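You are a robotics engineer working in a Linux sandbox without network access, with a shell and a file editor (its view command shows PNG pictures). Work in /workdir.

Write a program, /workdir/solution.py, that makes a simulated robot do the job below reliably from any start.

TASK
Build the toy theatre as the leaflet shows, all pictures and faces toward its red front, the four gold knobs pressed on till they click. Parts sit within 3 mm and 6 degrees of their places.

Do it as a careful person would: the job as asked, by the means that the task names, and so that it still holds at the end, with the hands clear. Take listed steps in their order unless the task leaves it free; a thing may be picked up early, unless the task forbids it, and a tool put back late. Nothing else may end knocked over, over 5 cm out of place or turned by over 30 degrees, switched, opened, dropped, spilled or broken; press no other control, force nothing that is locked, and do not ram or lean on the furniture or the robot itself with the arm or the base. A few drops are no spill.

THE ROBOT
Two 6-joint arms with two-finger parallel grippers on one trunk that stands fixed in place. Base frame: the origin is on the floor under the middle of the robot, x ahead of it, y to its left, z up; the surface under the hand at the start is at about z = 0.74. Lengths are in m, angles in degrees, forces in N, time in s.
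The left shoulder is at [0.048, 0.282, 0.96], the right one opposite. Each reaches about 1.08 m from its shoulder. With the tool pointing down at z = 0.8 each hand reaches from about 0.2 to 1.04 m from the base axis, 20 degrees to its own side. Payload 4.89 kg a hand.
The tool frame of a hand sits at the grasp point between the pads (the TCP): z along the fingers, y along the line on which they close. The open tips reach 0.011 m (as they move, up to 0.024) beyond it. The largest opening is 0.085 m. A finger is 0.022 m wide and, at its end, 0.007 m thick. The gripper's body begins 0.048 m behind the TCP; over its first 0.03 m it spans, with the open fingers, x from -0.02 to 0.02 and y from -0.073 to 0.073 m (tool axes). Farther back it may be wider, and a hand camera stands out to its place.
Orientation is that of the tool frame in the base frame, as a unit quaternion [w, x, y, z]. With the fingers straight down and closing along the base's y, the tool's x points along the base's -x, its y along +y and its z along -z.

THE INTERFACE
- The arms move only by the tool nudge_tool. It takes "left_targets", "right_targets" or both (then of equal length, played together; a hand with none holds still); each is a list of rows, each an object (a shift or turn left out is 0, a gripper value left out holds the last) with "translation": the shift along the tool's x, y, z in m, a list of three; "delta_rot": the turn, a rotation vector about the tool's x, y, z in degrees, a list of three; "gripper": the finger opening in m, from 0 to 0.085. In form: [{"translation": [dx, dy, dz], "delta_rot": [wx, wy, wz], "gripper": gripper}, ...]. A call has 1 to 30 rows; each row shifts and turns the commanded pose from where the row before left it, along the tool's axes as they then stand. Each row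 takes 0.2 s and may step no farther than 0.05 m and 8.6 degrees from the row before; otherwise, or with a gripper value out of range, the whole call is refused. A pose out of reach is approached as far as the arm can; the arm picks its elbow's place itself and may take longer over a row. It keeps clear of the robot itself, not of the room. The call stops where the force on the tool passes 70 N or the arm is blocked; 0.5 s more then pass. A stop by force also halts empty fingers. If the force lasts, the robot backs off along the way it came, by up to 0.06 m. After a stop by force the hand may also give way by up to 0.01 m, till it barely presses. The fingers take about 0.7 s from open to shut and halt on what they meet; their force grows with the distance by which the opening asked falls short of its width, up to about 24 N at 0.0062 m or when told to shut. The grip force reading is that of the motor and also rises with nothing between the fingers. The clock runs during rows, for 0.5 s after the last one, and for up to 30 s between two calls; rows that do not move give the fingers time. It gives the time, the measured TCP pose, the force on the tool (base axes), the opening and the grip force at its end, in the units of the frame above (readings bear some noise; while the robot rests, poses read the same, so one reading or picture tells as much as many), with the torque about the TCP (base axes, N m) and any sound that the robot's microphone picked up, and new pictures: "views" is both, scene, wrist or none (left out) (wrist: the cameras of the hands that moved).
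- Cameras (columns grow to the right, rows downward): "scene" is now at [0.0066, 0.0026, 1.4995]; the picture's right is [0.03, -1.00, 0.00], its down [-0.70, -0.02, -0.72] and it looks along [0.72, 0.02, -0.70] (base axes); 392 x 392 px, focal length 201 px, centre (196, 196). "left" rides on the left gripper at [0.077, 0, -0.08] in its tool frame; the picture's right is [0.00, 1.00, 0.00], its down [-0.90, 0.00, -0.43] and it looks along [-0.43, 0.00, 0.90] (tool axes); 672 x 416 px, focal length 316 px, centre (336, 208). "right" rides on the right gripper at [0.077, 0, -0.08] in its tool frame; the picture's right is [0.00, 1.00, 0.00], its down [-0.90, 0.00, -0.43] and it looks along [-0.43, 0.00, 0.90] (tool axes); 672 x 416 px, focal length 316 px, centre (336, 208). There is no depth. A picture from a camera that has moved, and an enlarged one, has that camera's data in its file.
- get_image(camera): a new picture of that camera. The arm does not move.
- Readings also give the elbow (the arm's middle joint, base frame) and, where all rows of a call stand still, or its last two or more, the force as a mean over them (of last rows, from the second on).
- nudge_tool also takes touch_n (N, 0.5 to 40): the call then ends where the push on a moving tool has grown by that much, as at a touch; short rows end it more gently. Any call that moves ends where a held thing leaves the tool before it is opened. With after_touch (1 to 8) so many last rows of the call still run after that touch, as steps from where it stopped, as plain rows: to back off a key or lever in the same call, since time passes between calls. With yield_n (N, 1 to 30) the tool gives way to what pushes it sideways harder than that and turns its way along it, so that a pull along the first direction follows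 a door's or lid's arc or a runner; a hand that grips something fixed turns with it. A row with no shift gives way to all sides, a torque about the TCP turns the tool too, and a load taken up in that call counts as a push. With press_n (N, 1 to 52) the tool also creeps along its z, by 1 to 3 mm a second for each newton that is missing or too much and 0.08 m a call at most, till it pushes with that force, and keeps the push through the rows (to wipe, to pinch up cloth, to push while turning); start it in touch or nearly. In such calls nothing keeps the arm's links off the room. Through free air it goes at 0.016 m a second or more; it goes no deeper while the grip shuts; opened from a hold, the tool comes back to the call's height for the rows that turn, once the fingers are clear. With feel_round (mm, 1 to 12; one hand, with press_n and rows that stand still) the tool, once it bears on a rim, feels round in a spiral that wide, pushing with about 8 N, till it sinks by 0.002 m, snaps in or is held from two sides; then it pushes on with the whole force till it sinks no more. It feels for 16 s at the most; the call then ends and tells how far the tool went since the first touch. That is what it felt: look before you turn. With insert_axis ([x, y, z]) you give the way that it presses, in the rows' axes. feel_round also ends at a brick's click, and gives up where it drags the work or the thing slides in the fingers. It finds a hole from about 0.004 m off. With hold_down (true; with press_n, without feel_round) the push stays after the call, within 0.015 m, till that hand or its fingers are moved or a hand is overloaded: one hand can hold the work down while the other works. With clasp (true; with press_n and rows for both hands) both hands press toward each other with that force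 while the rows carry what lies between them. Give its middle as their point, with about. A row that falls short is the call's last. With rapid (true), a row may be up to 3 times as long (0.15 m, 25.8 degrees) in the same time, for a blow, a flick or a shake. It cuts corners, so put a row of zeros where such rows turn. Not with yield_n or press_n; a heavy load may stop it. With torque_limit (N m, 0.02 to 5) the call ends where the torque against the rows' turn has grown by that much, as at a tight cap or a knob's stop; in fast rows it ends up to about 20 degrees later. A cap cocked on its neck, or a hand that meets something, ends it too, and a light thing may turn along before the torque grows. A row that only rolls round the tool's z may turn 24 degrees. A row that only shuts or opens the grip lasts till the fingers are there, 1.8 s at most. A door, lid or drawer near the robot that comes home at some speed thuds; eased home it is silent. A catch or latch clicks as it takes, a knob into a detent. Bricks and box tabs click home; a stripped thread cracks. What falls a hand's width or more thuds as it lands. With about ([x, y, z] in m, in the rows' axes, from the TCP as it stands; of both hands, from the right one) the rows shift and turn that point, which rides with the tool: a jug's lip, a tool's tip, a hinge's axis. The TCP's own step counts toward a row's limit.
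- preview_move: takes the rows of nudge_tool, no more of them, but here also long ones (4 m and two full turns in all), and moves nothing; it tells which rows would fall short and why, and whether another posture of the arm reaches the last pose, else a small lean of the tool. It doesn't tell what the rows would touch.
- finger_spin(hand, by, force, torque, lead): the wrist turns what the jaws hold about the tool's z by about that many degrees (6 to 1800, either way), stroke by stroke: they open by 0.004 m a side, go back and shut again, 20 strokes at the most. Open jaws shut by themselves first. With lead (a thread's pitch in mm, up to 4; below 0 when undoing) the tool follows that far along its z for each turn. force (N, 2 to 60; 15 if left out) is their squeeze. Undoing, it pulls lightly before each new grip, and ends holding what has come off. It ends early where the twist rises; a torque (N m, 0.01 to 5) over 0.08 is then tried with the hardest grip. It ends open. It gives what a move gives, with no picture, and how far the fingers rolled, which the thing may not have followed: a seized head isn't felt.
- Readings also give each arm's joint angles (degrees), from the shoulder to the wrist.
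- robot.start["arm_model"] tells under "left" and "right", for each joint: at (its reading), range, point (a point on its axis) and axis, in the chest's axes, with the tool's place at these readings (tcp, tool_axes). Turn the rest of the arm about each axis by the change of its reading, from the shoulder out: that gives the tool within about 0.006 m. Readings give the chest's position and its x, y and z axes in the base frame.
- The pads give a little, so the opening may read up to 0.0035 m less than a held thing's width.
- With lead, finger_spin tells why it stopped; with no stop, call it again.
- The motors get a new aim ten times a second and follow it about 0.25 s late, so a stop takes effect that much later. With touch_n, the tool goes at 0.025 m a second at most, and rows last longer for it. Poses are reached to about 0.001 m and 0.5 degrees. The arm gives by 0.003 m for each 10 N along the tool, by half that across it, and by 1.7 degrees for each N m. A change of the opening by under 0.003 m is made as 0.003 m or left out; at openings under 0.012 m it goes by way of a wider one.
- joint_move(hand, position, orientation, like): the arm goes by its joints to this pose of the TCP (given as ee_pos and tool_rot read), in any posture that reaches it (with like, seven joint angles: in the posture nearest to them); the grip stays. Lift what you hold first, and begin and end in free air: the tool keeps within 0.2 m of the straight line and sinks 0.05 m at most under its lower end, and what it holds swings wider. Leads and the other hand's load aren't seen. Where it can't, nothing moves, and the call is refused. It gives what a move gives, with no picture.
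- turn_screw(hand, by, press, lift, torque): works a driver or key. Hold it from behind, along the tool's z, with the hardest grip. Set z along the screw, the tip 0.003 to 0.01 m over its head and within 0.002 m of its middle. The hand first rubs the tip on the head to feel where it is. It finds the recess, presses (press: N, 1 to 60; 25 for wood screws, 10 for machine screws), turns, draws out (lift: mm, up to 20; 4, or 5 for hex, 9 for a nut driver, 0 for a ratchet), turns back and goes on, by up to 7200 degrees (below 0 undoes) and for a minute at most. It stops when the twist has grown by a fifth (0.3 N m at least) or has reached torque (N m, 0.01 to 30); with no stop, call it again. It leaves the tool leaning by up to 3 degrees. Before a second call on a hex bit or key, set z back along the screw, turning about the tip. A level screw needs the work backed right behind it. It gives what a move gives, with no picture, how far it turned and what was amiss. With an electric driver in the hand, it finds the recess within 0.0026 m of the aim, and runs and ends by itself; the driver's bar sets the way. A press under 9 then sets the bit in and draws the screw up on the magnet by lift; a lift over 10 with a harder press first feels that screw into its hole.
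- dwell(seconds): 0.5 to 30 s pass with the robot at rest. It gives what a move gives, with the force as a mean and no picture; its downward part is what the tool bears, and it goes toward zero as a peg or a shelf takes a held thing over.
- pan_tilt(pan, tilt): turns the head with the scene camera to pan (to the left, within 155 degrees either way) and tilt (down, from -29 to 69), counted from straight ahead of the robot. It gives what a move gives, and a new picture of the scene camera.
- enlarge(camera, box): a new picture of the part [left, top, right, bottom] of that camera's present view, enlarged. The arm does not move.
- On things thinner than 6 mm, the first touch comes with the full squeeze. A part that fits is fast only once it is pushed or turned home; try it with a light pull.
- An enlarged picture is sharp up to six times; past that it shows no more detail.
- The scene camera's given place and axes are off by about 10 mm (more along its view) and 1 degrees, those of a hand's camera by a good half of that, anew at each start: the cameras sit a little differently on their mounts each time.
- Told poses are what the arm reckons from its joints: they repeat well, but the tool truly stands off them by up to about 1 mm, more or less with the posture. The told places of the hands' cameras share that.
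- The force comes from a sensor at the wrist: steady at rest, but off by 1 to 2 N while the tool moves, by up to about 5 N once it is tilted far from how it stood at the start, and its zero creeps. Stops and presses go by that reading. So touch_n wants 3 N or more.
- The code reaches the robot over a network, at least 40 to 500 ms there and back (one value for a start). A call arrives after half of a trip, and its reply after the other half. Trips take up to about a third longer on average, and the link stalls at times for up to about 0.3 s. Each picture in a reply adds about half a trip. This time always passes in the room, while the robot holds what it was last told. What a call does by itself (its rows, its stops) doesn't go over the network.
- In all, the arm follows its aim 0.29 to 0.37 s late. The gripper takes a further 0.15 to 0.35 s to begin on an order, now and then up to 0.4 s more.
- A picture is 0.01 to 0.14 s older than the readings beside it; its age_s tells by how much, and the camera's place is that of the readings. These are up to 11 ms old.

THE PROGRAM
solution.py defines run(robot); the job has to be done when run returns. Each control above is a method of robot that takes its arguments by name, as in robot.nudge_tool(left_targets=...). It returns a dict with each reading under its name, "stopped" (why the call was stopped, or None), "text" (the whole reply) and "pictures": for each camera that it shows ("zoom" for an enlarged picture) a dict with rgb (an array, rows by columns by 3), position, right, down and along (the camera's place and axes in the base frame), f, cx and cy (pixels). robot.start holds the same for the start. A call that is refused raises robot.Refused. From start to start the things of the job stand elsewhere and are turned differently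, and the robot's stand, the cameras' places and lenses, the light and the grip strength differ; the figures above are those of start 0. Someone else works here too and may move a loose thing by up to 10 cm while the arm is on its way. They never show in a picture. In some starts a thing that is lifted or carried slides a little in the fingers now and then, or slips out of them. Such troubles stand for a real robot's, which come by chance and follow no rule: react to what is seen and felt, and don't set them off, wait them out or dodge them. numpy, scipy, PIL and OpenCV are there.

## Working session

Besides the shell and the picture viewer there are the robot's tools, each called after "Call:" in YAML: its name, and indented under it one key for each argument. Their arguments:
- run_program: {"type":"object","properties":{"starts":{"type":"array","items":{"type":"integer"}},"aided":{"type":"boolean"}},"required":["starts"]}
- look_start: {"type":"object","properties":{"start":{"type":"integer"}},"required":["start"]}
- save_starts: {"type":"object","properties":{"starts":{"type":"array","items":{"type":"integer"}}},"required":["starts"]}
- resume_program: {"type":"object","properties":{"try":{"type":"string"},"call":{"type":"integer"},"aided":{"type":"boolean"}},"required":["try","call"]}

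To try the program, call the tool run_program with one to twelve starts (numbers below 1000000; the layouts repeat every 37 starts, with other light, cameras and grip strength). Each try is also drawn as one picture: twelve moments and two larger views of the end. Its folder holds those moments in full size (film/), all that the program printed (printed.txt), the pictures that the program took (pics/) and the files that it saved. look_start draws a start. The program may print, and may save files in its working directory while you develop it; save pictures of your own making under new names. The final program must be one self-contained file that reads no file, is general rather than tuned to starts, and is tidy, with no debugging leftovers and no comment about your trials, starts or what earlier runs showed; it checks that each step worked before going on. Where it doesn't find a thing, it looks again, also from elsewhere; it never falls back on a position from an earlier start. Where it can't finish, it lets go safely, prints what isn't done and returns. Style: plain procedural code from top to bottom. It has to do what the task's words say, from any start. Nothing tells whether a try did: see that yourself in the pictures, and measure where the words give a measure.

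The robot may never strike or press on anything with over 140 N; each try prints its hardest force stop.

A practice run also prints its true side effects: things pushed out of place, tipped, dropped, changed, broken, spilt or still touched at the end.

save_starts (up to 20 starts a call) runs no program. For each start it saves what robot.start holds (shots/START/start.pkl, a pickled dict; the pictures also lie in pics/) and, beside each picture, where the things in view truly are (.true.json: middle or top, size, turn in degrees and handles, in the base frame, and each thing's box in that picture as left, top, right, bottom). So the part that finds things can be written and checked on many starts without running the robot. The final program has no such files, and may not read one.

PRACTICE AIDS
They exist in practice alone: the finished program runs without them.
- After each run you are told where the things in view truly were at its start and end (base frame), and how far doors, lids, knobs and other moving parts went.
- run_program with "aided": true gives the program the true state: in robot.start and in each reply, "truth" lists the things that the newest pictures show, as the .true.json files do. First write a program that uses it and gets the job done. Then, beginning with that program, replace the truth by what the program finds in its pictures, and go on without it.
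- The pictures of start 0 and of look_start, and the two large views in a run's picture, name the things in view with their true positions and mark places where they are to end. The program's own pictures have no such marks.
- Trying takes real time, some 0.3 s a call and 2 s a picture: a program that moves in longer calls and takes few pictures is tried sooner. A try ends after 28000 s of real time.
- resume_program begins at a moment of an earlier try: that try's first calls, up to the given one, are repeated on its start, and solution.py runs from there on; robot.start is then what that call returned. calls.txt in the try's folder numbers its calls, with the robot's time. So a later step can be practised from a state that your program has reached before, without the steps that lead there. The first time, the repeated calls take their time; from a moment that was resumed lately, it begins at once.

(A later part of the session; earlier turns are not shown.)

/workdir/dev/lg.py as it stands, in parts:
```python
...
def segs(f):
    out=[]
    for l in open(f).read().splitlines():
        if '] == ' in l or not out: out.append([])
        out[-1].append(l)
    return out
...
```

Call:
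run_program:
  starts: [0,2,7,9,16]
  aided: true

```text
start 0: the program ran to its end; ended at 1120 s after 694 calls; force stops 0; side effects: none; picture: runs/019_start0/film.png
truly, at the start (base frame, m): theatre stage middle [0.707, 0.018, 0.758], turned -96.0 degrees; toadstool flat middle [0.638, 0.339, 0.774], turned -96.0 degrees; hill flat middle [0.702, 0.332, 0.773], turned -96.0 degrees; fir tree flat middle [0.775, 0.375, 0.801], turned -96.0 degrees; apple tree flat middle [0.764, 0.275, 0.8], turned -96.0 degrees; castle backdrop middle [0.844, 0.317, 0.808], turned -96.0 degrees; curtain flat middle [0.786, -0.221, 0.812], turned -81.0 degrees; curtain flat middle [0.801, -0.32, 0.812], turned -81.0 degrees; peg doll middle [0.628, -0.38, 0.767], turned -161.0 degrees; peg doll middle [0.634, -0.206, 0.772], turned -160.0 degrees; peg doll middle [0.87, -0.342, 0.766], turned -72.0 degrees; theatre post middle [0.7, -0.209, 0.827], turned -81.0 degrees; theatre post middle [0.707, -0.258, 0.827], turned -81.0 degrees; theatre post middle [0.715, -0.308, 0.827], turned -81.0 degrees; theatre post middle [0.723, -0.357, 0.827], turned -81.0 degrees; star gable middle [0.562, 0.0, 0.766], turned -79.0 degrees
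truly, at the end (base frame, m): theatre stage middle [0.707, 0.018, 0.758], turned -96.0 degrees; toadstool flat middle [0.677, -0.037, 0.78], turned -96.0 degrees; hill flat middle [0.74, 0.015, 0.779], turned -96.0 degrees; fir tree flat middle [0.721, 0.083, 0.807], turned -96.0 degrees; apple tree flat middle [0.708, -0.048, 0.806], turned -96.0 degrees; castle backdrop middle [0.771, 0.011, 0.814], turned -96.0 degrees; curtain flat middle [0.655, 0.107, 0.818], turned -96.0 degrees; curtain flat middle [0.637, -0.057, 0.818], turned -96.0 degrees; peg doll middle [0.678, 0.061, 0.793], turned -97.0 degrees; peg doll middle [0.706, 0.022, 0.798], turned -97.0 degrees; peg doll middle [0.654, 0.006, 0.792], turned -96.0 degrees; theatre post middle [0.785, 0.125, 0.827], turned 26.0 degrees; theatre post middle [0.759, -0.104, 0.827], turned -112.0 degrees; theatre post middle [0.656, 0.139, 0.827], turned 53.0 degrees; theatre post middle [0.63, -0.089, 0.827], turned 8.0 degrees; star gable middle [0.643, 0.025, 0.917], turned -97.0 degrees
Mishap: the fingers missed the knob 2

start 2: the program ran to its end; ended at 1649 s after 805 calls; force stops 0; side effects: th post2 on the floor; th bar is still touched; picture: runs/019_start2/film.png
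truly, at the start (base frame, m): theatre stage middle [0.893, 0.047, 0.758], turned 94.0 degrees; toadstool flat middle [0.768, 0.33, 0.774], turned -97.0 degrees; hill flat middle [0.833, 0.322, 0.773], turned -97.0 degrees; fir tree flat middle [0.906, 0.364, 0.801], turned -97.0 degrees; apple tree flat middle [0.893, 0.264, 0.8], turned -97.0 degrees; castle backdrop middle [0.974, 0.305, 0.808], turned -97.0 degrees; curtain flat middle [1.001, -0.232, 0.812], turned -95.0 degrees; curtain flat middle [0.993, -0.332, 0.812], turned -95.0 degrees; peg doll middle [0.763, -0.276, 0.767], turned -8.0 degrees; peg doll middle [0.829, -0.33, 0.772], turned 101.0 degrees; peg doll middle [0.906, -0.136, 0.766], turned -29.0 degrees; theatre post middle [0.92, -0.2, 0.827], turned -95.0 degrees; theatre post middle [0.916, -0.25, 0.827], turned -95.0 degrees; theatre post middle [0.912, -0.3, 0.827], turned -95.0 degrees; theatre post middle [0.907, -0.35, 0.827], turned -95.0 degrees; star gable middle [0.718, -0.017, 0.766], turned 65.0 degrees
truly, at the end (base frame, m): theatre stage middle [0.743, -0.074, 0.758], turned 90.0 degrees; toadstool flat middle [0.767, -0.017, 0.78], turned 90.0 degrees; hill flat middle [0.708, -0.074, 0.779], turned 90.0 degrees; fir tree flat middle [0.739, -0.14, 0.807], turned 90.0 degrees; apple tree flat middle [0.865, 0.086, 0.742], turned -74.0 degrees; castle backdrop middle [0.679, -0.074, 0.814], turned 90.0 degrees; curtain flat middle [0.806, -0.157, 0.818], turned 90.0 degrees; curtain flat middle [0.805, 0.009, 0.818], turned 90.0 degrees; peg doll middle [0.778, -0.115, 0.793], turned 90.0 degrees; peg doll middle [0.745, -0.079, 0.798], turned 92.0 degrees; peg doll middle [0.795, -0.057, 0.792], turned 91.0 degrees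; theatre post middle [0.903, -0.202, 0.827], turned -106.0 degrees; theatre post middle [0.89, -0.25, 0.827], turned -106.0 degrees; theatre post middle [0.452, -0.333, 0.082], turned -142.0 degrees; theatre post middle [0.808, 0.041, 0.827], turned -30.0 degrees; star gable middle [0.831, -0.447, 0.766], turned -60.0 degrees
Mishap: the right hand met something on its way down
Mishap: the left hand lost what it held
Mishap: the part for the apple tree was not found
Mishap: the part for the apple tree was not found
Mishap: the part for the apple tree was not found
Mishap: the fir does not sit right
Mishap: the post 3 is not where it was
Mishap: the post 3 is not where it was
Mishap: the post 3 is not where it was
Mishap: the post 3 is not where it was
Mishap: the post 3 is not where it was
Mishap: the post 3 is not where it was
Mishap: the post 3 is not where it was
Mishap: the post 3 is not where it was
Mishap: the post 3 is not where it was
Mishap: the post 3 is not where it was
Mishap: the post 3 is not where it was
Mishap: the post 3 is not where it was
 File "solution.py", line 1399, in insert
    lookout(hand, name, label)
    ~~~~~~~^^^^^^^^^^^^^^^^^^^
  File "solution.py", line 1269, in lookout
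    options.append((doubt(name, label, [own, view]) * (0.8 if tool is here else 1), tool))
                    ~~~~~^^^^^^^^^^^^^^^^^^^^^^^^^^
  File "solution.py", line 1250, in doubt
    sheets = [template(view, n, pose_of(n), 90) for view in views for n in (name, "stage", *supports(label))]
                                ~~~~~~~^^^
  File "solution.py", line 208, in pose_of
    return things[name]["pose"]
           ~~~~~~^^^^^^
KeyError: None

start 7: the program ran to its end; ended at 1704 s after 905 calls; force stops 0; side effects: th knob3 on the floor; picture: runs/019_start7/film.png
truly, at the start (base frame, m): theatre stage middle [0.894, 0.034, 0.758], turned 102.0 degrees; toadstool flat middle [0.788, 0.31, 0.774], turned -93.0 degrees; hill flat middle [0.853, 0.307, 0.773], turned -93.0 degrees; fir tree flat middle [0.923, 0.354, 0.801], turned -93.0 degrees; apple tree flat middle [0.918, 0.254, 0.8], turned -93.0 degrees; castle backdrop middle [0.995, 0.301, 0.808], turned -93.0 degrees; curtain flat middle [0.962, -0.252, 0.812], turned -110.0 degrees; curtain flat middle [0.927, -0.346, 0.812], turned -110.0 degrees; peg doll middle [0.715, -0.244, 0.767], turned -161.0 degrees; peg doll middle [0.857, -0.433, 0.766], turned 94.0 degrees; theatre post middle [0.893, -0.2, 0.827], turned -110.0 degrees; theatre post middle [0.875, -0.247, 0.827], turned -110.0 degrees; theatre post middle [0.858, -0.294, 0.827], turned -110.0 degrees; theatre post middle [0.84, -0.34, 0.827], turned -110.0 degrees; star gable middle [0.707, 0.042, 0.766], turned -103.0 degrees; back bar middle [0.763, -0.306, 0.745], turned -90.0 degrees
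truly, at the end (base frame, m): theatre stage middle [0.759, -0.01, 0.758], turned 98.0 degrees; toadstool flat middle [0.774, 0.051, 0.78], turned 98.0 degrees; hill flat middle [0.725, -0.014, 0.779], turned 98.0 degrees; fir tree flat middle [0.758, -0.076, 0.807], turned 98.0 degrees; apple tree flat middle [0.745, 0.055, 0.806], turned 98.0 degrees; castle backdrop middle [0.693, -0.019, 0.814], turned 98.0 degrees; curtain flat middle [0.828, -0.084, 0.818], turned 98.0 degrees; curtain flat middle [0.812, 0.081, 0.818], turned 98.0 degrees; peg doll middle [0.799, -0.044, 0.793], turned 98.0 degrees; peg doll middle [0.761, -0.013, 0.798], turned 98.0 degrees; peg doll middle [0.808, 0.016, 0.792], turned 98.0 degrees; theatre post middle [0.679, 0.095, 0.827], turned -23.0 degrees; theatre post middle [0.71, -0.133, 0.827], turned 134.0 degrees; theatre post middle [0.839, -0.115, 0.827], turned 128.0 degrees; theatre post middle [0.807, 0.113, 0.827], turned -156.0 degrees; star gable middle [0.823, -0.001, 0.917], turned 98.0 degrees
Mishap: the knob 3 is not where it was
Mishap: the fir does not sit right
Mishap: the knob 2 does not sit right
Mishap: the knob 2 is not where it was
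Mishap: the knob 2 is not where it was
Mishap: the knob 2 is not where it was
Mishap: the knob 2 is not where it was
Mishap: the knob 2 is not where it was
Mishap: the knob 2 is not where it was
Mishap: the knob 2 is not where it was

start 9: the program ran to its end; ended at 1207 s after 653 calls; force stops 0; side effects: none; picture: runs/019_start9/film.png
truly, at the start (base frame, m): theatre stage middle [0.569, 0.022, 0.758], turned -111.0 degrees; toadstool flat middle [0.426, 0.37, 0.774], turned -107.0 degrees; hill flat middle [0.488, 0.352, 0.773], turned -107.0 degrees; fir tree flat middle [0.567, 0.38, 0.801], turned -107.0 degrees; apple tree flat middle [0.538, 0.284, 0.8], turned -107.0 degrees; castle backdrop middle [0.624, 0.311, 0.808], turned -107.0 degrees; curtain flat middle [0.565, -0.236, 0.812], turned -69.0 degrees; curtain flat middle [0.601, -0.329, 0.812], turned -69.0 degrees; peg doll middle [0.783, -0.297, 0.767], turned 19.0 degrees; peg doll middle [0.414, -0.005, 0.772], turned 166.0 degrees; peg doll middle [0.335, -0.266, 0.766], turned 75.0 degrees; theatre post middle [0.479, -0.242, 0.827], turned -69.0 degrees; theatre post middle [0.497, -0.289, 0.827], turned -69.0 degrees; theatre post middle [0.515, -0.336, 0.827], turned -69.0 degrees; theatre post middle [0.533, -0.382, 0.827], turned -69.0 degrees; star gable middle [0.351, 0.015, 0.766], turned -96.0 degrees
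truly, at the end (base frame, m): theatre stage middle [0.568, 0.022, 0.758], turned -111.0 degrees; toadstool flat middle [0.525, -0.023, 0.78], turned -111.0 degrees; hill flat middle [0.6, 0.01, 0.779], turned -112.0 degrees; fir tree flat middle [0.599, 0.081, 0.807], turned -111.0 degrees; apple tree flat middle [0.551, -0.042, 0.806], turned -112.0 degrees; castle backdrop middle [0.631, -0.003, 0.814], turned -111.0 degrees; curtain flat middle [0.544, 0.12, 0.818], turned -111.0 degrees; curtain flat middle [0.484, -0.034, 0.818], turned -111.0 degrees; peg doll middle [0.551, 0.072, 0.793], turned -111.0 degrees; peg doll middle [0.568, 0.026, 0.798], turned -112.0 degrees; peg doll middle [0.514, 0.025, 0.792], turned -110.0 degrees; theatre post middle [0.671, 0.105, 0.827], turned 38.0 degrees; theatre post middle [0.55, 0.153, 0.827], turned -112.0 degrees; theatre post middle [0.466, -0.062, 0.827], turned -22.0 degrees; theatre post middle [0.587, -0.109, 0.827], turned 8.0 degrees; star gable middle [0.509, 0.045, 0.917], turned -111.0 degrees
Mishap: the right hand fell short
Mishap: no free way for the right hand
Mishap: no free way for the right hand
Mishap: no free way for the right hand
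Mishap: no free way for the right hand
Mishap: no free way for the right hand
Mishap: no free way for the right hand
Mishap: no free way for the right hand

start 16: the program ran to its end; ended at 1470 s after 783 calls; force stops 0; side effects: none; picture: runs/019_start16/film.png
truly, at the start (base frame, m): theatre stage middle [0.884, -0.049, 0.758], turned -4.0 degrees; toadstool flat middle [0.784, 0.291, 0.774], turned -103.0 degrees; hill flat middle [0.847, 0.276, 0.773], turned -103.0 degrees; fir tree flat middle [0.924, 0.309, 0.801], turned -103.0 degrees; apple tree flat middle [0.901, 0.212, 0.8], turned -103.0 degrees; castle backdrop middle [0.985, 0.243, 0.808], turned -103.0 degrees; curtain flat middle [0.989, -0.217, 0.812], turned -78.0 degrees; curtain flat middle [1.01, -0.315, 0.812], turned -78.0 degrees; peg doll middle [0.897, 0.071, 0.767], turned 95.0 degrees; peg doll middle [1.029, -0.444, 0.772], turned 109.0 degrees; peg doll middle [0.778, -0.18, 0.766], turned -40.0 degrees; theatre post middle [0.902, -0.211, 0.827], turned -78.0 degrees; theatre post middle [0.913, -0.26, 0.827], turned -78.0 degrees; theatre post middle [0.923, -0.308, 0.827], turned -78.0 degrees; theatre post middle [0.934, -0.357, 0.827], turned -78.0 degrees; star gable middle [0.689, -0.21, 0.766], turned 90.0 degrees
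truly, at the end (base frame, m): theatre stage middle [0.778, -0.09, 0.758], turned -3.0 degrees; hill flat middle [0.78, -0.056, 0.779], turned -3.0 degrees; fir tree flat middle [0.712, -0.079, 0.807], turned -3.0 degrees; apple tree flat middle [0.844, -0.086, 0.806], turned -3.0 degrees; castle backdrop middle [0.782, -0.023, 0.814], turned -3.0 degrees; curtain flat middle [0.691, -0.15, 0.818], turned -3.0 degrees; curtain flat middle [0.858, -0.153, 0.818], turned -3.0 degrees; peg doll middle [0.736, -0.123, 0.793], turned -3.0 degrees; peg doll middle [0.773, -0.092, 0.798], turned -3.0 degrees; peg doll middle [0.793, -0.143, 0.792], turned -1.0 degrees; theatre post middle [0.666, -0.019, 0.827], turned -34.0 degrees; theatre post middle [0.896, -0.031, 0.827], turned -63.0 degrees; theatre post middle [0.889, -0.161, 0.827], turned -113.0 degrees; theatre post middle [0.66, -0.149, 0.827], turned -48.0 degrees; star gable middle [0.775, -0.154, 0.917], turned -3.0 degrees; back bar middle [0.781, -0.025, 0.896], turned -3.0 degrees
Mishap: the knob 1 does not sit right
Mishap: the knob 1 is not where it was
Mishap: the knob 1 is not where it was
Mishap: the knob 1 is not where it was
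```

```bash
cd /workdir/dev; python3 lg.py 019; tail -n 32 ../runs/019_start0/log.txt | cut -c1-170
```

```text
# 019_start0 [694 1120 148] end
  476 back left knob: 16 meas, 5 stops
  562 back right knob: 0 meas, 0 stops !!570 the fingers missed the knob 2
# 019_start16 [783 1470 148] end
  36 room: 0 meas, 3 stops drag relay
  142 wizard: 4 meas, 1 stops relay
  664 front right knob: 10 meas, 2 stops THUD !!715 the knob 1 does not sit right
  735 front right knob: 0 meas, 0 stops !!738 the knob 1 is not where it was
  757 front right knob: 0 meas, 0 stops !!760 the knob 1 is not where it was
  779 front right knob: 0 meas, 0 stops !!782 the knob 1 is not where it was
# 019_start2 [805 1648 222] end
  36 room: 0 meas, 2 stops relay !!55 the right hand met something on its way down
  74 room: 0 meas, 4 stops drag relay
  213 wizard: 4 meas, 0 stops THUD
  346 apple tree: 0 meas, 1 stops !!355 the left hand lost what it held
  374 apple tree: 0 meas, 0 stops !!374 the part for the apple tree was not found
  390 apple tree: 0 meas, 0 stops !!390 the part for the apple tree was not found
  406 apple tree: 0 meas, 0 stops !!406 the part for the apple tree was not found
  406 fir: 4 meas, 0 stops !!432 the fir does not sit right
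  525 backdrop: 6 meas, 1 stops
  563 back left post: 0 meas, 0 stops !!566 the post 3 is not where it was
  588 back left post: 0 meas, 0 stops !!591 the post 3 is not where it was
  610 back left post: 0 meas, 0 stops !!613 the post 3 is not where it was
  632 back left post: 0 meas, 0 stops !!635 the post 3 is not where it was
  635 back right post: 0 meas, 0 stops !!637 the post 3 is not where it was
  656 back right post: 0 meas, 0 stops !!659 the post 3 is not where it was
  678 back right post: 0 meas, 0 stops !!681 the post 3 is not where it was
  700 back right post: 0 meas, 0 stops !!703 the post 3 is not where it was
  703 front left post: 0 meas, 0 stops !!705 the post 3 is not where it was
  724 front left post: 0 meas, 0 stops !!727 the post 3 is not where it was
  746 front left post: 0 meas, 0 stops !!749 the post 3 is not where it was
  768 front left post: 0 meas, 0 stops !!771 the post 3 is not where it was
  794 back bar: 0 meas, 0 stops TRACEBACK
# 019_start7 [905 1704 256] end
  36 room: 0 meas, 2 stops relay !!68 the knob 3 is not where it was
  87 room: 0 meas, 2 stops drag relay
  184 wizard: 4 meas, 1 stops relay
  272 hill: 4 meas, 1 stops
  348 fir: 4 meas, 0 stops !!375 the fir does not sit right
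  474 backdrop: 5 meas, 1 stops
  605 back bar: 4 meas, 1 stops relay
  670 back left knob: 5 meas, 1 stops THUD !!697 the knob 2 does not sit right
  716 back left knob: 0 meas, 0 stops !!719 the knob 2 is not where it was
  738 back left knob: 0 meas, 0 stops !!741 the knob 2 is not where it was
  760 back left knob: 0 meas, 0 stops !!763 the knob 2 is not where it was
  797 front left knob: 0 meas, 0 stops !!800 the knob 2 is not where it was
  822 front left knob: 0 meas, 0 stops !!825 the knob 2 is not where it was
  844 front left knob: 0 meas, 0 stops !!847 the knob 2 is not where it was
  866 front left knob: 0 meas, 0 stops !!869 the knob 2 is not where it was
# 019_start9 [653 1207 207] end
  229 fir: 4 meas, 1 stops
  509 back right knob: 0 meas, 0 stops !!512 the right hand fell short
  531 back right knob: 0 meas, 0 stops !!532 no free way for the right hand
  548 back right knob: 0 meas, 0 stops !!549 no free way for the right hand
  565 back right knob: 0 meas, 0 stops !!566 no free way for the right hand
  598 front right knob: 0 meas, 0 stops !!599 no free way for the right hand
  618 front right knob: 0 meas, 0 stops !!619 no free way for the right hand
  635 front right knob: 0 meas, 0 stops !!636 no free way for the right hand
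  652 front right knob: 0 meas, 0 stops !!653 no free way for the right hand
[592 945 117]    missing []
[592 945 117] == back right knob
[592 945 127]  plan knob 3 left lean 12 worth 0.70
[595 961 127]   look 0.95 [-2.1, -0.3, 0.0] [0.0, 0.0, 0.0]
[599 968 127]   grip 17.6 [0.8, -0.4, 2.6]
[606 981 128]   meas 0.90 off [-0.9, 0.8, 38.9] [-0.0, 0.0, -0.0] chg [1.1, 0.0, 0.6] [-0.1, 0.0, 0.1] stage [0.1, 0.2, 0.1]
[610 984 128]   meas 0.87 off [-0.7, -0.3, 11.5] [-0.0, -0.5, 0.0] chg [0.4, 0.0, 1.1] [-0.4, 0.1, 0.1] stage [0.1, -0.3, 0.0]
[614 988 129]   meas 0.83 off [0.1, 0.7, 2.0] [0.2, -0.1, -0.0] chg [0.4, 0.1, 0.6] [-0.1, -0.0, -0.0] stage [0.0, 0.2, -0.1]
[619 994 129]   meas 0.92 off [0.4, 0.3, 1.0] [0.2, 0.0, 0.0] chg [-0.2, 0.4, 1.0] [0.1, 0.0, 0.0] stage [-0.1, -0.1, 0.0]
[623 1002 130]    stop: row 13 (left): the force on the tool changed [] [0.7551, -0.1041, 0.9464] [-0.3, 0.4, 2.6]
[624 1004 130]    stop:  ['heard: snap'] [0.755, -0.1045, 0.9444] [-0.5, -0.2, 15.4]
[626 1007 130] == front left knob
[626 1007 137]  plan knob 2 left lean 0 worth 0.73
[629 1020 137]   look 0.94 [0.5, -0.3, 0.0] [0.0, 0.0, 0.0]
[631 1026 137]   grip 17.6 [-0.5, -0.4, 1.3]
[637 1035 138]   meas 0.83 off [2.0, 0.2, 36.9] [0.2, 0.0, 0.0] chg [-0.4, 0.4, 0.2] [0.1, -0.0, 0.1] stage [0.1, -0.2, 0.0]
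[641 1038 138]   meas 0.86 off [0.4, 0.6, 10.1] [0.1, 0.1, -0.0] chg [-0.6, 0.3, -0.1] [0.0, -0.0, 0.2] stage [0.2, -0.1, 0.0]
[646 1043 139]   meas 0.77 off [-0.4, 1.0, 1.4] [0.3, 0.0, 0.0] chg [-0.1, 0.2, -0.1] [0.0, 0.0, 0.1] stage [0.3, -0.3, 0.0]
[650 1048 139]   meas 0.88 off [-0.2, 0.2, 1.4] [0.6, -0.1, 0.0] chg [0.6, 0.1, 1.4] [-0.2, 0.2, -0.2] stage [-0.5, 0.1, -0.2]
[654 1056 140]    stop: row 13 (left): the force on the tool changed [] [0.6557, 0.1395, 0.9466] [0.2, -0.6, 2.5]
[655 1058 140]    stop:  ['heard: snap'] [0.6561, 0.1395, 0.9447] [0.5, 0.2, 15.3]
[657 1060 140] == front right knob
[657 1060 144]  plan knob 4 left lean 0 worth 0.71
[660 1070 144]   look 0.90 [0.6, -0.4, 0.0] [0.0, 0.0, 0.0]
[664 1077 144]   grip 18.0 [-0.4, -0.4, 1.0]
[670 1086 145]   meas 0.89 off [-0.8, -3.5, 38.1] [0.4, 0.1, 0.0] chg [-1.2, 0.2, 0.7] [0.1, -0.0, 0.0] stage [-0.2, 0.4, 0.3]
[673 1088 146]   meas 0.92 off [-0.7, -0.6, 11.0] [0.2, -0.0, 0.0] chg [-1.3, -0.1, 0.7] [-0.1, -0.0, 0.1] stage [0.0, 0.4, -0.1]
[678 1093 146]   meas 0.87 off [-0.2, 0.2, 2.3] [0.4, -0.1, 0.0] chg [-0.8, 0.3, 0.9] [-0.0, -0.0, -0.1] stage [0.1, -0.3, 0.0]
[683 1099 147]   meas 0.92 off [-1.1, 0.2, 1.4] [0.7, -0.1, 0.0] chg [-1.6, -0.5, 1.5] [0.3, -0.2, -0.0] stage [-0.1, 0.1, -0.0]
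[689 1108 147]    stop: row 13 (left): the force on the tool changed [] [0.6313, -0.0904, 0.9468] [-0.4, 0.0, 2.3]
[690 1111 147]    stop:  ['heard: snap'] [0.6313, -0.0903, 0.9448] [-0.2, -0.4, 14.8]
[694 1120 148] end
```

View /workdir/runs/019_start0/film.png

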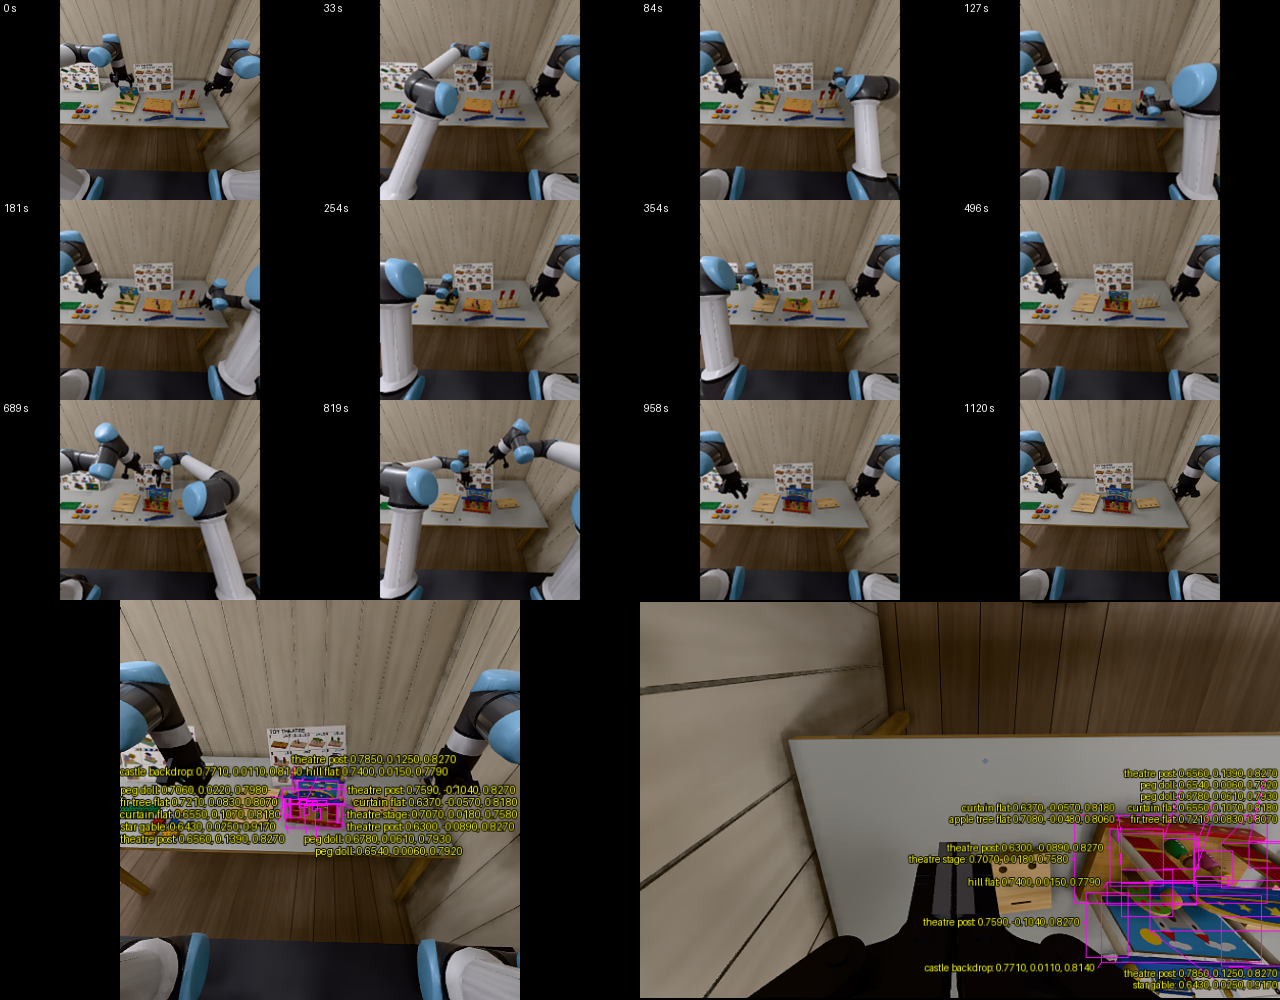

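```bash
cd /workdir/dev; cat lg.py | head -40; python3 lg.py 019_start0 "back (left|right) knob" | cut -c1-150 | head -48; python3 lg.py 019_start16 "front right knob" | cut -c1-150| head -22;  python3 lg.py 019_start7 "back left knob" | cut -c1-150| head -16
```

```text
"""lg.py RUN [label-regex | -s] : segments with trouble (or a one-line summary per seat with -s)"""
import sys,glob,re
def segs(f):
    out=[]
    for l in open(f).read().splitlines():
        if '] == ' in l or not out: out.append([])
        out[-1].append(l)
    return out
def short(l):
    l=re.sub(r'^\[(\d+) \d+ \d+\] +',r'\1 ',l); l=re.sub(r'-?0\.0\b','0',l); l=l.replace(', ',' ').replace(': the force on the tool','F').replace(': the force on the too','F').replace('[] ','')
    return re.sub(r'\[([^\]]*)\]',r'\1|',l)
if __name__=='__main__':
  for d in sorted(glob.glob(f'/workdir/runs/{sys.argv[1]}*')):
    S=segs(d+'/log.txt'); print('#',d.split('/')[-1],S[-1][-1][:60])
    if len(sys.argv)<3 or sys.argv[2]=='-s':
        row=[]
        for s in S:
            t='\n'.join(s); n=s[0].split('== ')[-1]; stops=len(re.findall('stop: row',t)); bad=re.findall(r'\[(\d+) [^\n]*!! \S+ ([^\n]*)',t)
            ms=re.findall(r'meas (\S+)',t); thud='thud' in t
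            if bad or thud or stops>('knob' in n) or len(ms)>6 or 'Traceback' in t or 'drag' in t or 'put down' in t:
                row.append(f"  {s[0].split()[0][1:]} {n}: {len(ms)} meas, {stops} stops"+(' THUD' if thud else '')+(' drag' if ' drag' in t else '')+(' relay' if 'put down' in t else '')+''.join(f' !!{c} {b[:50]}' for c,b in bad)+(' TRACEBACK' if 'Traceback' in t else ''))
        print('\n'.join(row))
    else:
        for s in S:
            if re.search(sys.argv[2],s[0]): print('\n'.join(map(short,s)))
# 019_start0 [694 1120 148] end
476 == back left knob
476 plan knob 1 left lean 0 worth 0.74
479 look 0.92 -1.3 -1.0 0| 0 0 0|
482 grip 17.2 -0.1 0.3 1.0|
489 meas 0.87 off -3.2 1.6 38.0| -0.1 -0.4 0| chg 1.5 0 0.4| 0.1 0 -0.2| stage 1.5 -0.3 0.1|
493 meas 0.80 off 1.4 0.9 10.1| -0.1 -0.3 0| chg 0.9 -0.4 0| 0 0 0| stage 0.1 -0.3 0|
496 meas 0.88 off -1.9 0.7 8.8| -0.3 -0.2 0| chg 2.6 -0.2 -2.6| 0.3 0 -0.1| stage -0.1 0.1 0|
499 meas 0.83 off -0.5 0 11.4| -0.1 -0.5 0| chg 0.1 0.2 0.7| -0.1 0 0.1| stage 0.1 -0.3 0|
502 stop: row 11 (left)F changed 0.7828 0.1225 0.9352| 0.7 -0.2 0.3|
503 feel ' [-0.0005 -0.0022 -0.0002|'] |
505 meas 0.90 off 2.1 -0.2 5.1| 0.2 0.2 0| chg 0.6 0.2 0.6| -0.1 0 0| stage 0 0.7 0|
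510 meas 0.83 off 0 0.3 11.0| 0 0.3 0| chg 0.9 0.2 0.6| 0.1 -0.1 0.1| stage 0 -0.2 0|
511 stop: row 11 (left)F changed 0.7826 0.1221 0.9348| 0.2 0.4 1.6|
512 feel ' [-0.0028 0.0004 -0.0002|'] |
514 meas 0.78 off -0.5 -0.2 4.7| 0.2 0.6 0| chg 0.5 0 0.5| 0.2 0 0| stage -0.3 0.2 0|
519 meas 0.82 off 1.3 -1.2 11.4| 0.2 0.1 0| chg 0.6 0.1 1.0| 0.1 0 -0.1| stage 0.1 -0.3 0|
521 stop: row 12 (left)F changed 0.7818 0.1212 0.9347| -0.4 -0.1 1.3|
522 feel ' [-0.0026 0.0007 -0.0001|'] |
524 meas 0.83 off 1.8 -1.3 5.4| 0.3 0 0| chg 0.2 0.2 1.1| 0.3 0 0| stage 0.3 0.4 0|
529 meas 0.84 off -3.4 -0.7 10.6| 0.4 -0.2 0| chg 0.8 0.1 1.0| 0 0 -0.1| stage 0 -0.4 0.1|
532 meas 0.83 off -0.1 -0.2 10| 0.3 -0.2 0| chg 0.7 -0.2 -0.1| -0.1 -0.2 0.1| stage -0.2 0 0|
535 stop: row 12 (left)F changed 0.7816 0.1249 0.9349| 0.2 0.3 1.1|
537 meas 0.84 off -1.2 -1.6 5.2| 0 -0.3 0| chg 0.3 0.2 0.5| 0 0 0| stage 0 0 0|
541 meas 0.81 off -1.1 2.3 8.8| 1.2 1.1 0| chg 2.3 0.7 -1.8| 0.2 -1.9 -0.1| stage 0.1 0.3 -0.1|
545 meas 0.77 off 0.2 2.0 13.1| -0.3 -0.1 0| chg 0.5 0.5 1.6| 0.3 0 -0.2| stage -0.1 0.1 0|
549 meas 0.75 off 1.1 0.4 -0.1| -0.1 -0.1 0| chg -0.2 -0.1 1.8| 0 0 -0.1| stage -0.1 -0.1 0|
553 meas 0.96 off 1.5 -0.2 -0.6| 0.7 -0.2 0| chg -0.5 0.4 -0.6| -0.6 -0.6 0| stage 0.1 0 -0.1|
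559 stop: row 11 (left)F changed 0.7849 0.1257 0.9467| -0.1 0.4 1.9|
560 stop:  'heard: snap'| 0.7852 0.1258 0.9446| 0.1 0.1 13.9|
562 == back right knob
562 plan knob 2 right lean 0 worth 0.73
566 look 0.89 -1.1 -0.8 0| 0 0 0|
570 !! take_hold the fingers missed the knob 2
574 -- look again
592 missing |
592 == back right knob
592 plan knob 3 left lean 12 worth 0.70
595 look 0.95 -2.1 -0.3 0| 0 0 0|
599 grip 17.6 0.8 -0.4 2.6|
606 meas 0.90 off -0.9 0.8 38.9| 0 0 0| chg 1.1 0 0.6| -0.1 0 0.1| stage 0.1 0.2 0.1|
610 meas 0.87 off -0.7 -0.3 11.5| 0 -0.5 0| chg 0.4 0 1.1| -0.4 0.1 0.1| stage 0.1 -0.3 0|
614 meas 0.83 off 0.1 0.7 2.0| 0.2 -0.1 0| chg 0.4 0.1 0.6| -0.1 0 0| stage 0 0.2 -0.1|
619 meas 0.92 off 0.4 0.3 1.0| 0.2 0 0| chg -0.2 0.4 1.0| 0.1 0 0| stage -0.1 -0.1 0|
623 stop: row 13 (left)F changed 0.7551 -0.1041 0.9464| -0.3 0.4 2.6|
624 stop:  'heard: snap'| 0.755 -0.1045 0.9444| -0.5 -0.2 15.4|
# 019_start16 [783 1470 148] end
664 == front right knob
664 plan knob 1 right lean 0 worth 0.55
668 look 0.99 0.4 -1.4 0| 0 0 0|
670 grip 18.0 0.5 0.5 0|
677 meas 0.95 off 2.2 -2.1 35.4| -0.2 -0.4 0| chg 0.9 1.6 -1.6| 0.1 -0.1 -0.1| stage 0 0.3 0.2|
681 meas 0.91 off 2.2 8.2 10.1| 0.2 0.3 0| chg 0.2 -0.2 -0.4| -0.1 -0.1 0.1| stage 0 -6.9 -0.4|
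685 meas 0.90 off 2.1 -2.3 9.3| 0.4 0.1 0| chg 0.6 0.8 -1.6| 0.1 0 0.1| stage 0 1.6 0.2|
689 meas 0.90 off -0.6 -1.0 12.3| 0.3 0.2 0| chg 0.3 0.2 -0.8| 0 0 0| stage 0.3 -0.5 -0.1|
691 stop: row 12 (right)F change 0.8842 -0.1627 0.9346| 0.4 0.1 1.3|
692 feel ' [-0.0027 -0.0003 -0.0001|'] |
694 meas 0.85 off -6.0 -4.1 5.7| 0.5 -0.1 0| chg 0 -0.2 -0.3| 0 0.1 -0.1| stage 0.2 0.6 0.9|
700 meas 0.88 off -1.8 -2.1 10| -0.2 0 0| chg 0 0.1 -0.8| 0 0 0| stage -0.1 -1.6 -0.1|
703 meas 0.83 off 4.0 -4.3 11.6| -0.3 0 0| chg 0 -0.4 -0.1| 0 -0.1 0| stage 0 0 0.5|
707 meas 0.90 off 2.9 -2.0 10.6| -0.2 -0.1 0| chg -0.1 0 -0.8| 0.1 0 0| stage -0.3 5.7 -0.5|
709 stop: row 11 (right)F change 0.8835 -0.1497 0.9331| 0.6 0.2 0.4|
711 meas 0.91 off 5.8 3.6 4.3| -0.2 0 0| chg 0 -0.1 -0.8| 0 0 -0.1| stage -0.5 -6.3 -0.7|
713 stop:  'heard: thud'| 0.8832 -0.1494 0.9782| 0.4 -0.1 -0.4|
715 meas 0.26 off 4.8 3.4 0.5| -0.3 0 0| chg -6.8 5.6 0.5| 0 -0.1 0.8| stage 0.9 6.3 0.8|
715 !! check_seated the knob 1 does not sit right
717 -- look again
735 missing |
# 019_start7 [905 1704 256] end
670 == back left knob
670 plan knob 2 right lean 0 worth 0.74
674 look 0.92 0.3 -0.7 0| 0 0 0|
676 grip 17.9 0.1 -1.4 -0.2|
682 meas 0.96 off 0.5 -0.5 34.5| 0 0 0| chg -0.1 0 -1.3| 0 0 -0.1| stage 0 0 -0.1|
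686 meas 0.98 off -1.9 -0.2 8.7| 0 0 0| chg 1.7 0 -3.4| 0 0 0| stage -0.1 0.2 0.2|
690 meas 0.98 off -0.4 -0.4 11.3| 0 0 0| chg 0.1 -0.1 -0.1| 0 0 0| stage 0 0.2 -0.1|
691 stop: row 12 (right)F change 0.7106 -0.1311 0.9346| -0.2 -1.3 0.4|
693 meas 0.97 off -0.3 -1.1 4.5| 0 0 0| chg 0.1 0 -0.1| 0 0 0| stage 0 0.2 0|
694 stop:  'heard: thud'| 0.7107 -0.1311 0.9347| -0.4 -1.5 -0.5|
695 stop:  'heard: thud thud'| 0.7104 -0.1311 0.9795| -0.8 -1.9 -1.2|
697 meas 0.35 off 3.3 -1.8 -2.6| 0 0.3 0| chg -3.9 1.1 -2.6| -0.1 -0.2 -0.1| stage 0.3 -0.5 -0.1|
697 !! check_seated the knob 2 does not sit right
699 -- look again
716 missing |
```

```bash
cd /workdir/dev; cat lib.py | head -50; ls ../runs/019_start7/o068* ../runs/019_start0/o049* ../runs/019_start16/o068*; python3 - <<'E'
import cv2,numpy as np
fs=['019_start7/o0686_knob2.jpg','019_start0/o0496_knob1.jpg','019_start16/o0681_knob1.jpg']
cv2.imwrite('/workdir/pics/m.png',np.vstack([cv2.imread('/workdir/runs/'+f) for f in fs]))
E
```

```text
import pickle,sys,time,glob,os
os.environ.setdefault('OMP_NUM_THREADS','1')
for _f in sorted(glob.glob('/workdir/src/[a-y]_*.py')): exec(compile(open(_f).read(),_f,'exec'))
np.set_printoptions(precision=3,suppress=True,linewidth=170)
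STARTS=[0,1,2,3,6,7,9,12,13,14,16,18]
def load(s):
    d=pickle.load(open(f'/workdir/runs/013_start{s}/data.pkl','rb'))
    things.clear()
    for h in hands.values(): h['true']=np.eye(4); h['white']=np.ones(3,np.float32)
    for v in d['views']: v['grippers']=[(gripper(o),t) for o,t in v['grippers']]
    return d['views'],d['truth']
PAL=np.array([[160,160,160],[230,170,80],[255,0,0],[255,120,200],[130,0,200],[0,80,255],[0,180,0],[0,0,0]],np.uint8)
def draw(view,names,sc=1,crop=None):
    im=cv2.resize(view['image'],None,fx=sc,fy=sc,interpolation=cv2.INTER_CUBIC); allp=[]
    for n in names:
        sh=template(view,n,pose_of(n),600)
        p=(project(view,carry(pose_of(n),sh['points']))+.5)*sc-.5; allp.append(p)
        for q,w in zip(p,sh['weight']):
            cv2.circle(im,(int(round(q[0]*16)),int(round(q[1]*16))),10 if sc>1 else 4,(0,255,255) if w>.5 else (255,255,0),-1,cv2.LINE_8,4)
    if crop:
        c=np.concatenate(allp); c=(c.min(0)+c.max(0))/2 if len(c) else np.array([0,0])
        im=cv2.getRectSubPix(im,crop,(float(round(c[0]))+.5*(1-crop[0]%2),float(round(c[1]))+.5*(1-crop[1]%2)))
    return im
def sheet(ims,cols,f='/workdir/pics/m.png',sc=1):
    ims=list(ims); h=max(i.shape[0] for i in ims); w=max(i.shape[1] for i in ims)
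    ims=[cv2.copyMakeBorder(i,0,h-i.shape[0],0,w-i.shape[1],0) for i in ims]
    while len(ims)%cols: ims.append(ims[0]*0)
    m=np.vstack([np.hstack(ims[i:i+cols]) for i in range(0,len(ims),cols)])
    if sc!=1: m=cv2.resize(m,None,fx=sc,fy=sc,interpolation=cv2.INTER_AREA)
    cv2.imwrite(f,m[:,:,::-1])
def loadcal(s):
    V,T=load(s); P,H=pickle.load(open('/workdir/dev/cal13.pkl','rb'))[s]
    for h in hands: hands[h]['true'],hands[h]['white']=H[h]
    for v in V: v['camera']=v['told']@hands[v['hand']]['true']
    things['stage']={'pose':P}
    return V,T
def offsets(m):
    "per matched point: local point, local 3D shift (mm, in the local xy plane or z) that explains the miss"
    v=m['view']; P=pose_of(m['name']); X=carry(P,m['points']); miss=((m['pixels']-project(v,X))*m['across']).sum(1)
    g=np.stack([((project(v,X+1e-6*P[:3,k])-project(v,X))*m['across']).sum(1) for k in range(3)],1)*1e3
    return m['points']*1000,miss,g,m['weight']
NAMES={'toadstool flat':'toadstool','hill flat':'hill','fir tree flat':'fir','apple tree flat':'apple tree','castle backdrop':'backdrop','curtain flat':'curtain','theatre post':'post','star gable':'gable','back bar':'back bar','post knob':'knob','theatre stage':'stage'}
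def kind_true(t):
    if t['name']=='peg doll': return {55:'queen',64:'wizard',52:'green doll'}[round(max(t['size'])*1000)]
    return NAMES.get(t['name'])
def from_truth(T):
    n={}
    for t in T:
        k=kind_true(t)
        if k is None or k=='stage': continue
../runs/019_start0/o0493_knob1.jpg
../runs/019_start0/o0496_knob1.jpg
../runs/019_start0/o0499_knob1.jpg
../runs/019_start16/o0681_knob1.jpg
../runs/019_start16/o0685_knob1.jpg
../runs/019_start16/o0689_knob1.jpg
../runs/019_start7/o0682_knob2.jpg
../runs/019_start7/o0686_knob2.jpg
```

View /workdir/pics/m.png

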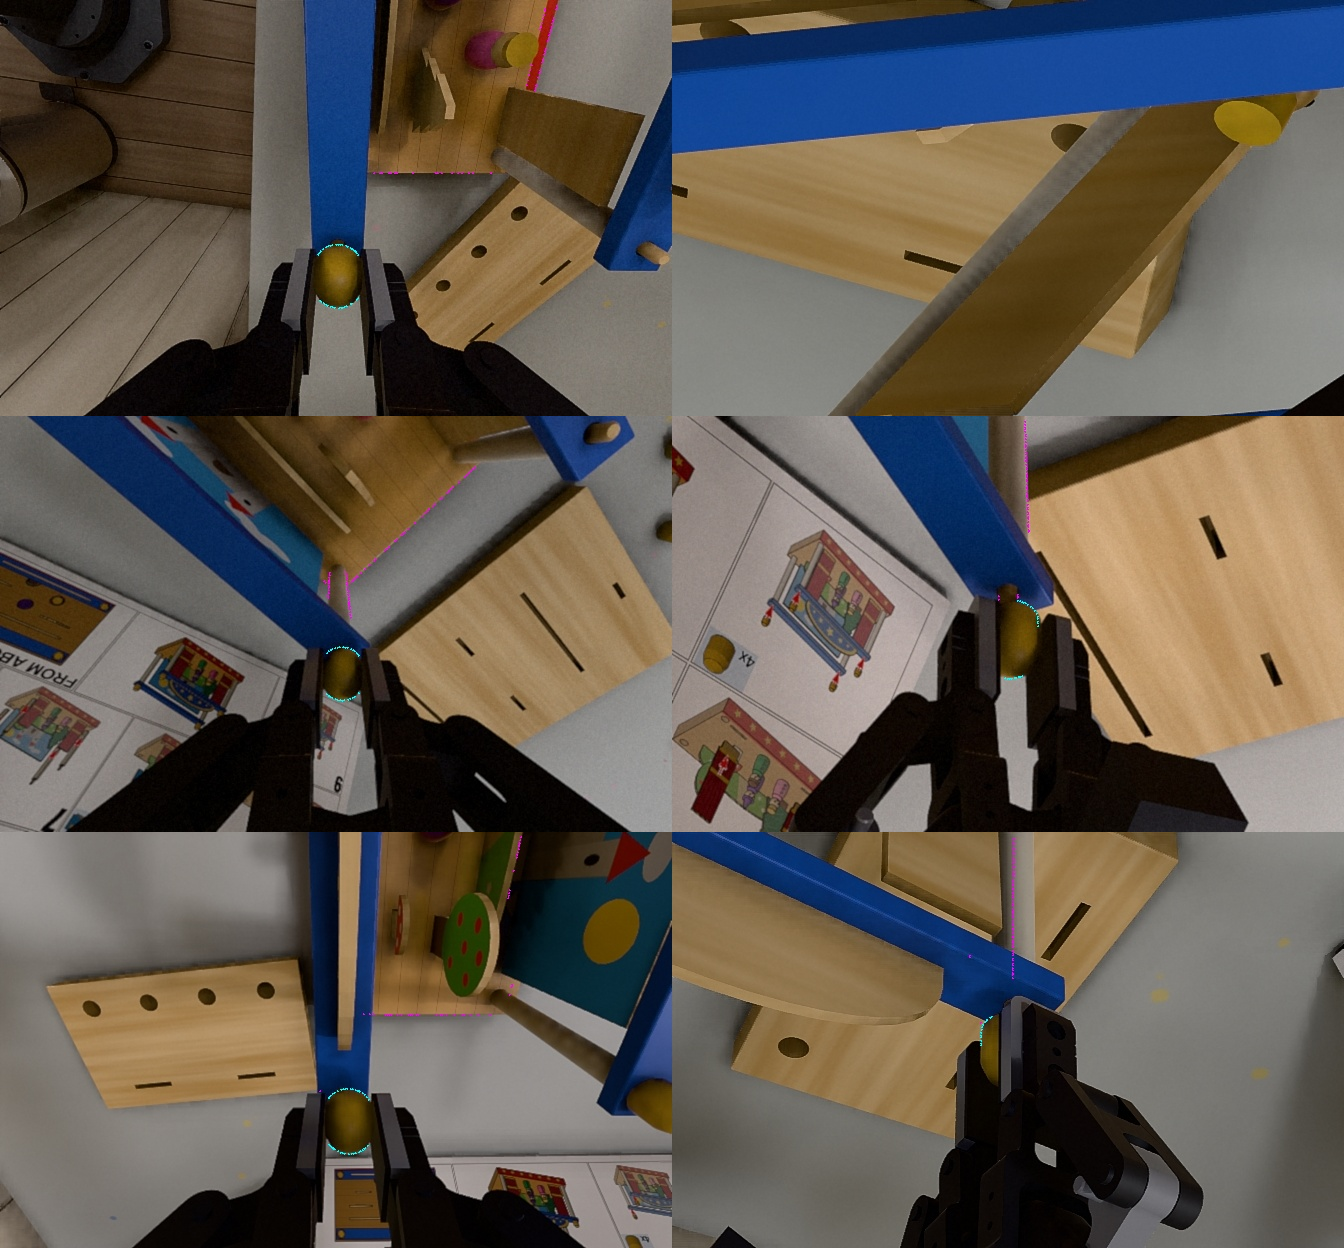

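```bash
cd /workdir/dev; python3 - <<'E'
import glob,re,numpy as np
from lg import segs
for d in sorted(glob.glob('/workdir/runs/01[679]*')):
    for s in segs(d+'/log.txt'):
        lab=s[0].split('== ')[-1]; plan=[l for l in s if ' plan ' in l]
        for l in s:
            m=re.search(r'\[(\d+) .*meas (\S+) off (\[.*?\]) (\[.*?\]) chg (\[.*?\]) (\[.*?\])',l)
            if m:
                off,c,r=eval(m[3]),np.array(eval(m[5])),np.array(eval(m[6]))
                if off[2]>6 and (np.abs(c).max()>2.4 or np.abs(r).max()>2.0): print(d[-11:],lab,m[1],m[2],'h',off[2],c,r,plan[-1].split()[-5:-2])
E
```

```text
/017_start0 queen 128 0.76 h 40.1 [0.1 0.1 0.7] [ 0.2 -2.8  0.3] ['right', 'lean', '12']
/017_start0 apple tree 217 0.85 h 44.5 [-0.6  0.2  2.5] [0.1 0.  0. ] ['left', 'lean', '0']
/017_start0 left curtain 280 0.87 h 6.2 [-0.1  0.1  6.2] [-0.1  0.   0.2] ['right', 'lean', '0']
/017_start0 left curtain 360 0.93 h 6.1 [-0.3  0.7  5.6] [ 0.2  0.2 -0.1] ['left', 'lean', '0']
/017_start0 left curtain 364 0.93 h 6.5 [-0.  -0.6  6.5] [-0.4 -0.4 -0.1] ['left', 'lean', '0']
/017_start0 left curtain 409 0.94 h 6.5 [ 0.  -0.2  6.5] [ 2.2 -0.  -0.1] ['left', 'lean', '0']
/017_start0 back left knob 630 0.83 h 7.4 [ 1.7  0.1 -3.1] [ 0.  -0.2  0.1] ['left', 'lean', '0']
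/017_start0 front right knob 729 0.57 h 33.2 [ 2.2  0.1 -3.2] [ 0.2 -1.7  0.1] ['left', 'lean', '0']
/017_start0 front right knob 738 0.68 h 7.0 [-1.2 -0.   2.7] [ 0.1 -0.  -0.2] ['left', 'lean', '0']
017_start13 green doll 49 0.69 h 36.2 [-0.3 -0.4 -0.1] [-0.7 -2.5  0.1] ['right', 'lean', '12']
017_start13 green doll 49 0.72 h 36.4 [ 0.2 -0.3  0.1] [-0.5 -4.1  0.1] ['right', 'lean', '12']
017_start13 wizard 87 0.74 h 30.4 [ 1.3 -0.2 -7.1] [-0.1 -0.1  0.1] ['right', 'lean', '0']
017_start13 hill 186 0.79 h 12.1 [ 3.3  0.2 -1.1] [-0.5 -1.4 -0.3] ['left', 'lean', '0']
017_start13 hill 191 0.74 h 18.1 [-2.7 -1.4  1.6] [-0.7  1.1  0.5] ['left', 'lean', '0']
017_start13 hill 199 0.79 h 12.5 [ 2.6 -0.6 -0.9] [-0.6 -0.4  0.3] ['left', 'lean', '0']
017_start13 toadstool 229 0.73 h 39.7 [-0.   0.3 -2.8] [ 0.1 -1.   0.1] ['right', 'lean', '0']
017_start13 backdrop 456 0.82 h 40.4 [ 3.9 -0.  -0.6] [-0.4  0.4  0. ] ['left', 'lean', '0']
017_start13 backdrop 669 0.94 h 44.8 [-5.4  1.   2.5] [0.4 0.7 0.1] ['right', 'lean', '0']
017_start13 back left post 808 0.71 h 47.7 [-2.7 -2.1 -0.4] [-0.4  1.4 -0.1] ['left', 'lean', '0']
017_start13 back left post 812 0.65 h 14.6 [ 0.  -1.6 -7.8] [-1.   1.  -0.1] ['left', 'lean', '0']Traceback (most recent call last):
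  File "<stdin>", line 10, in <module>
IndexError: list index out of range
```

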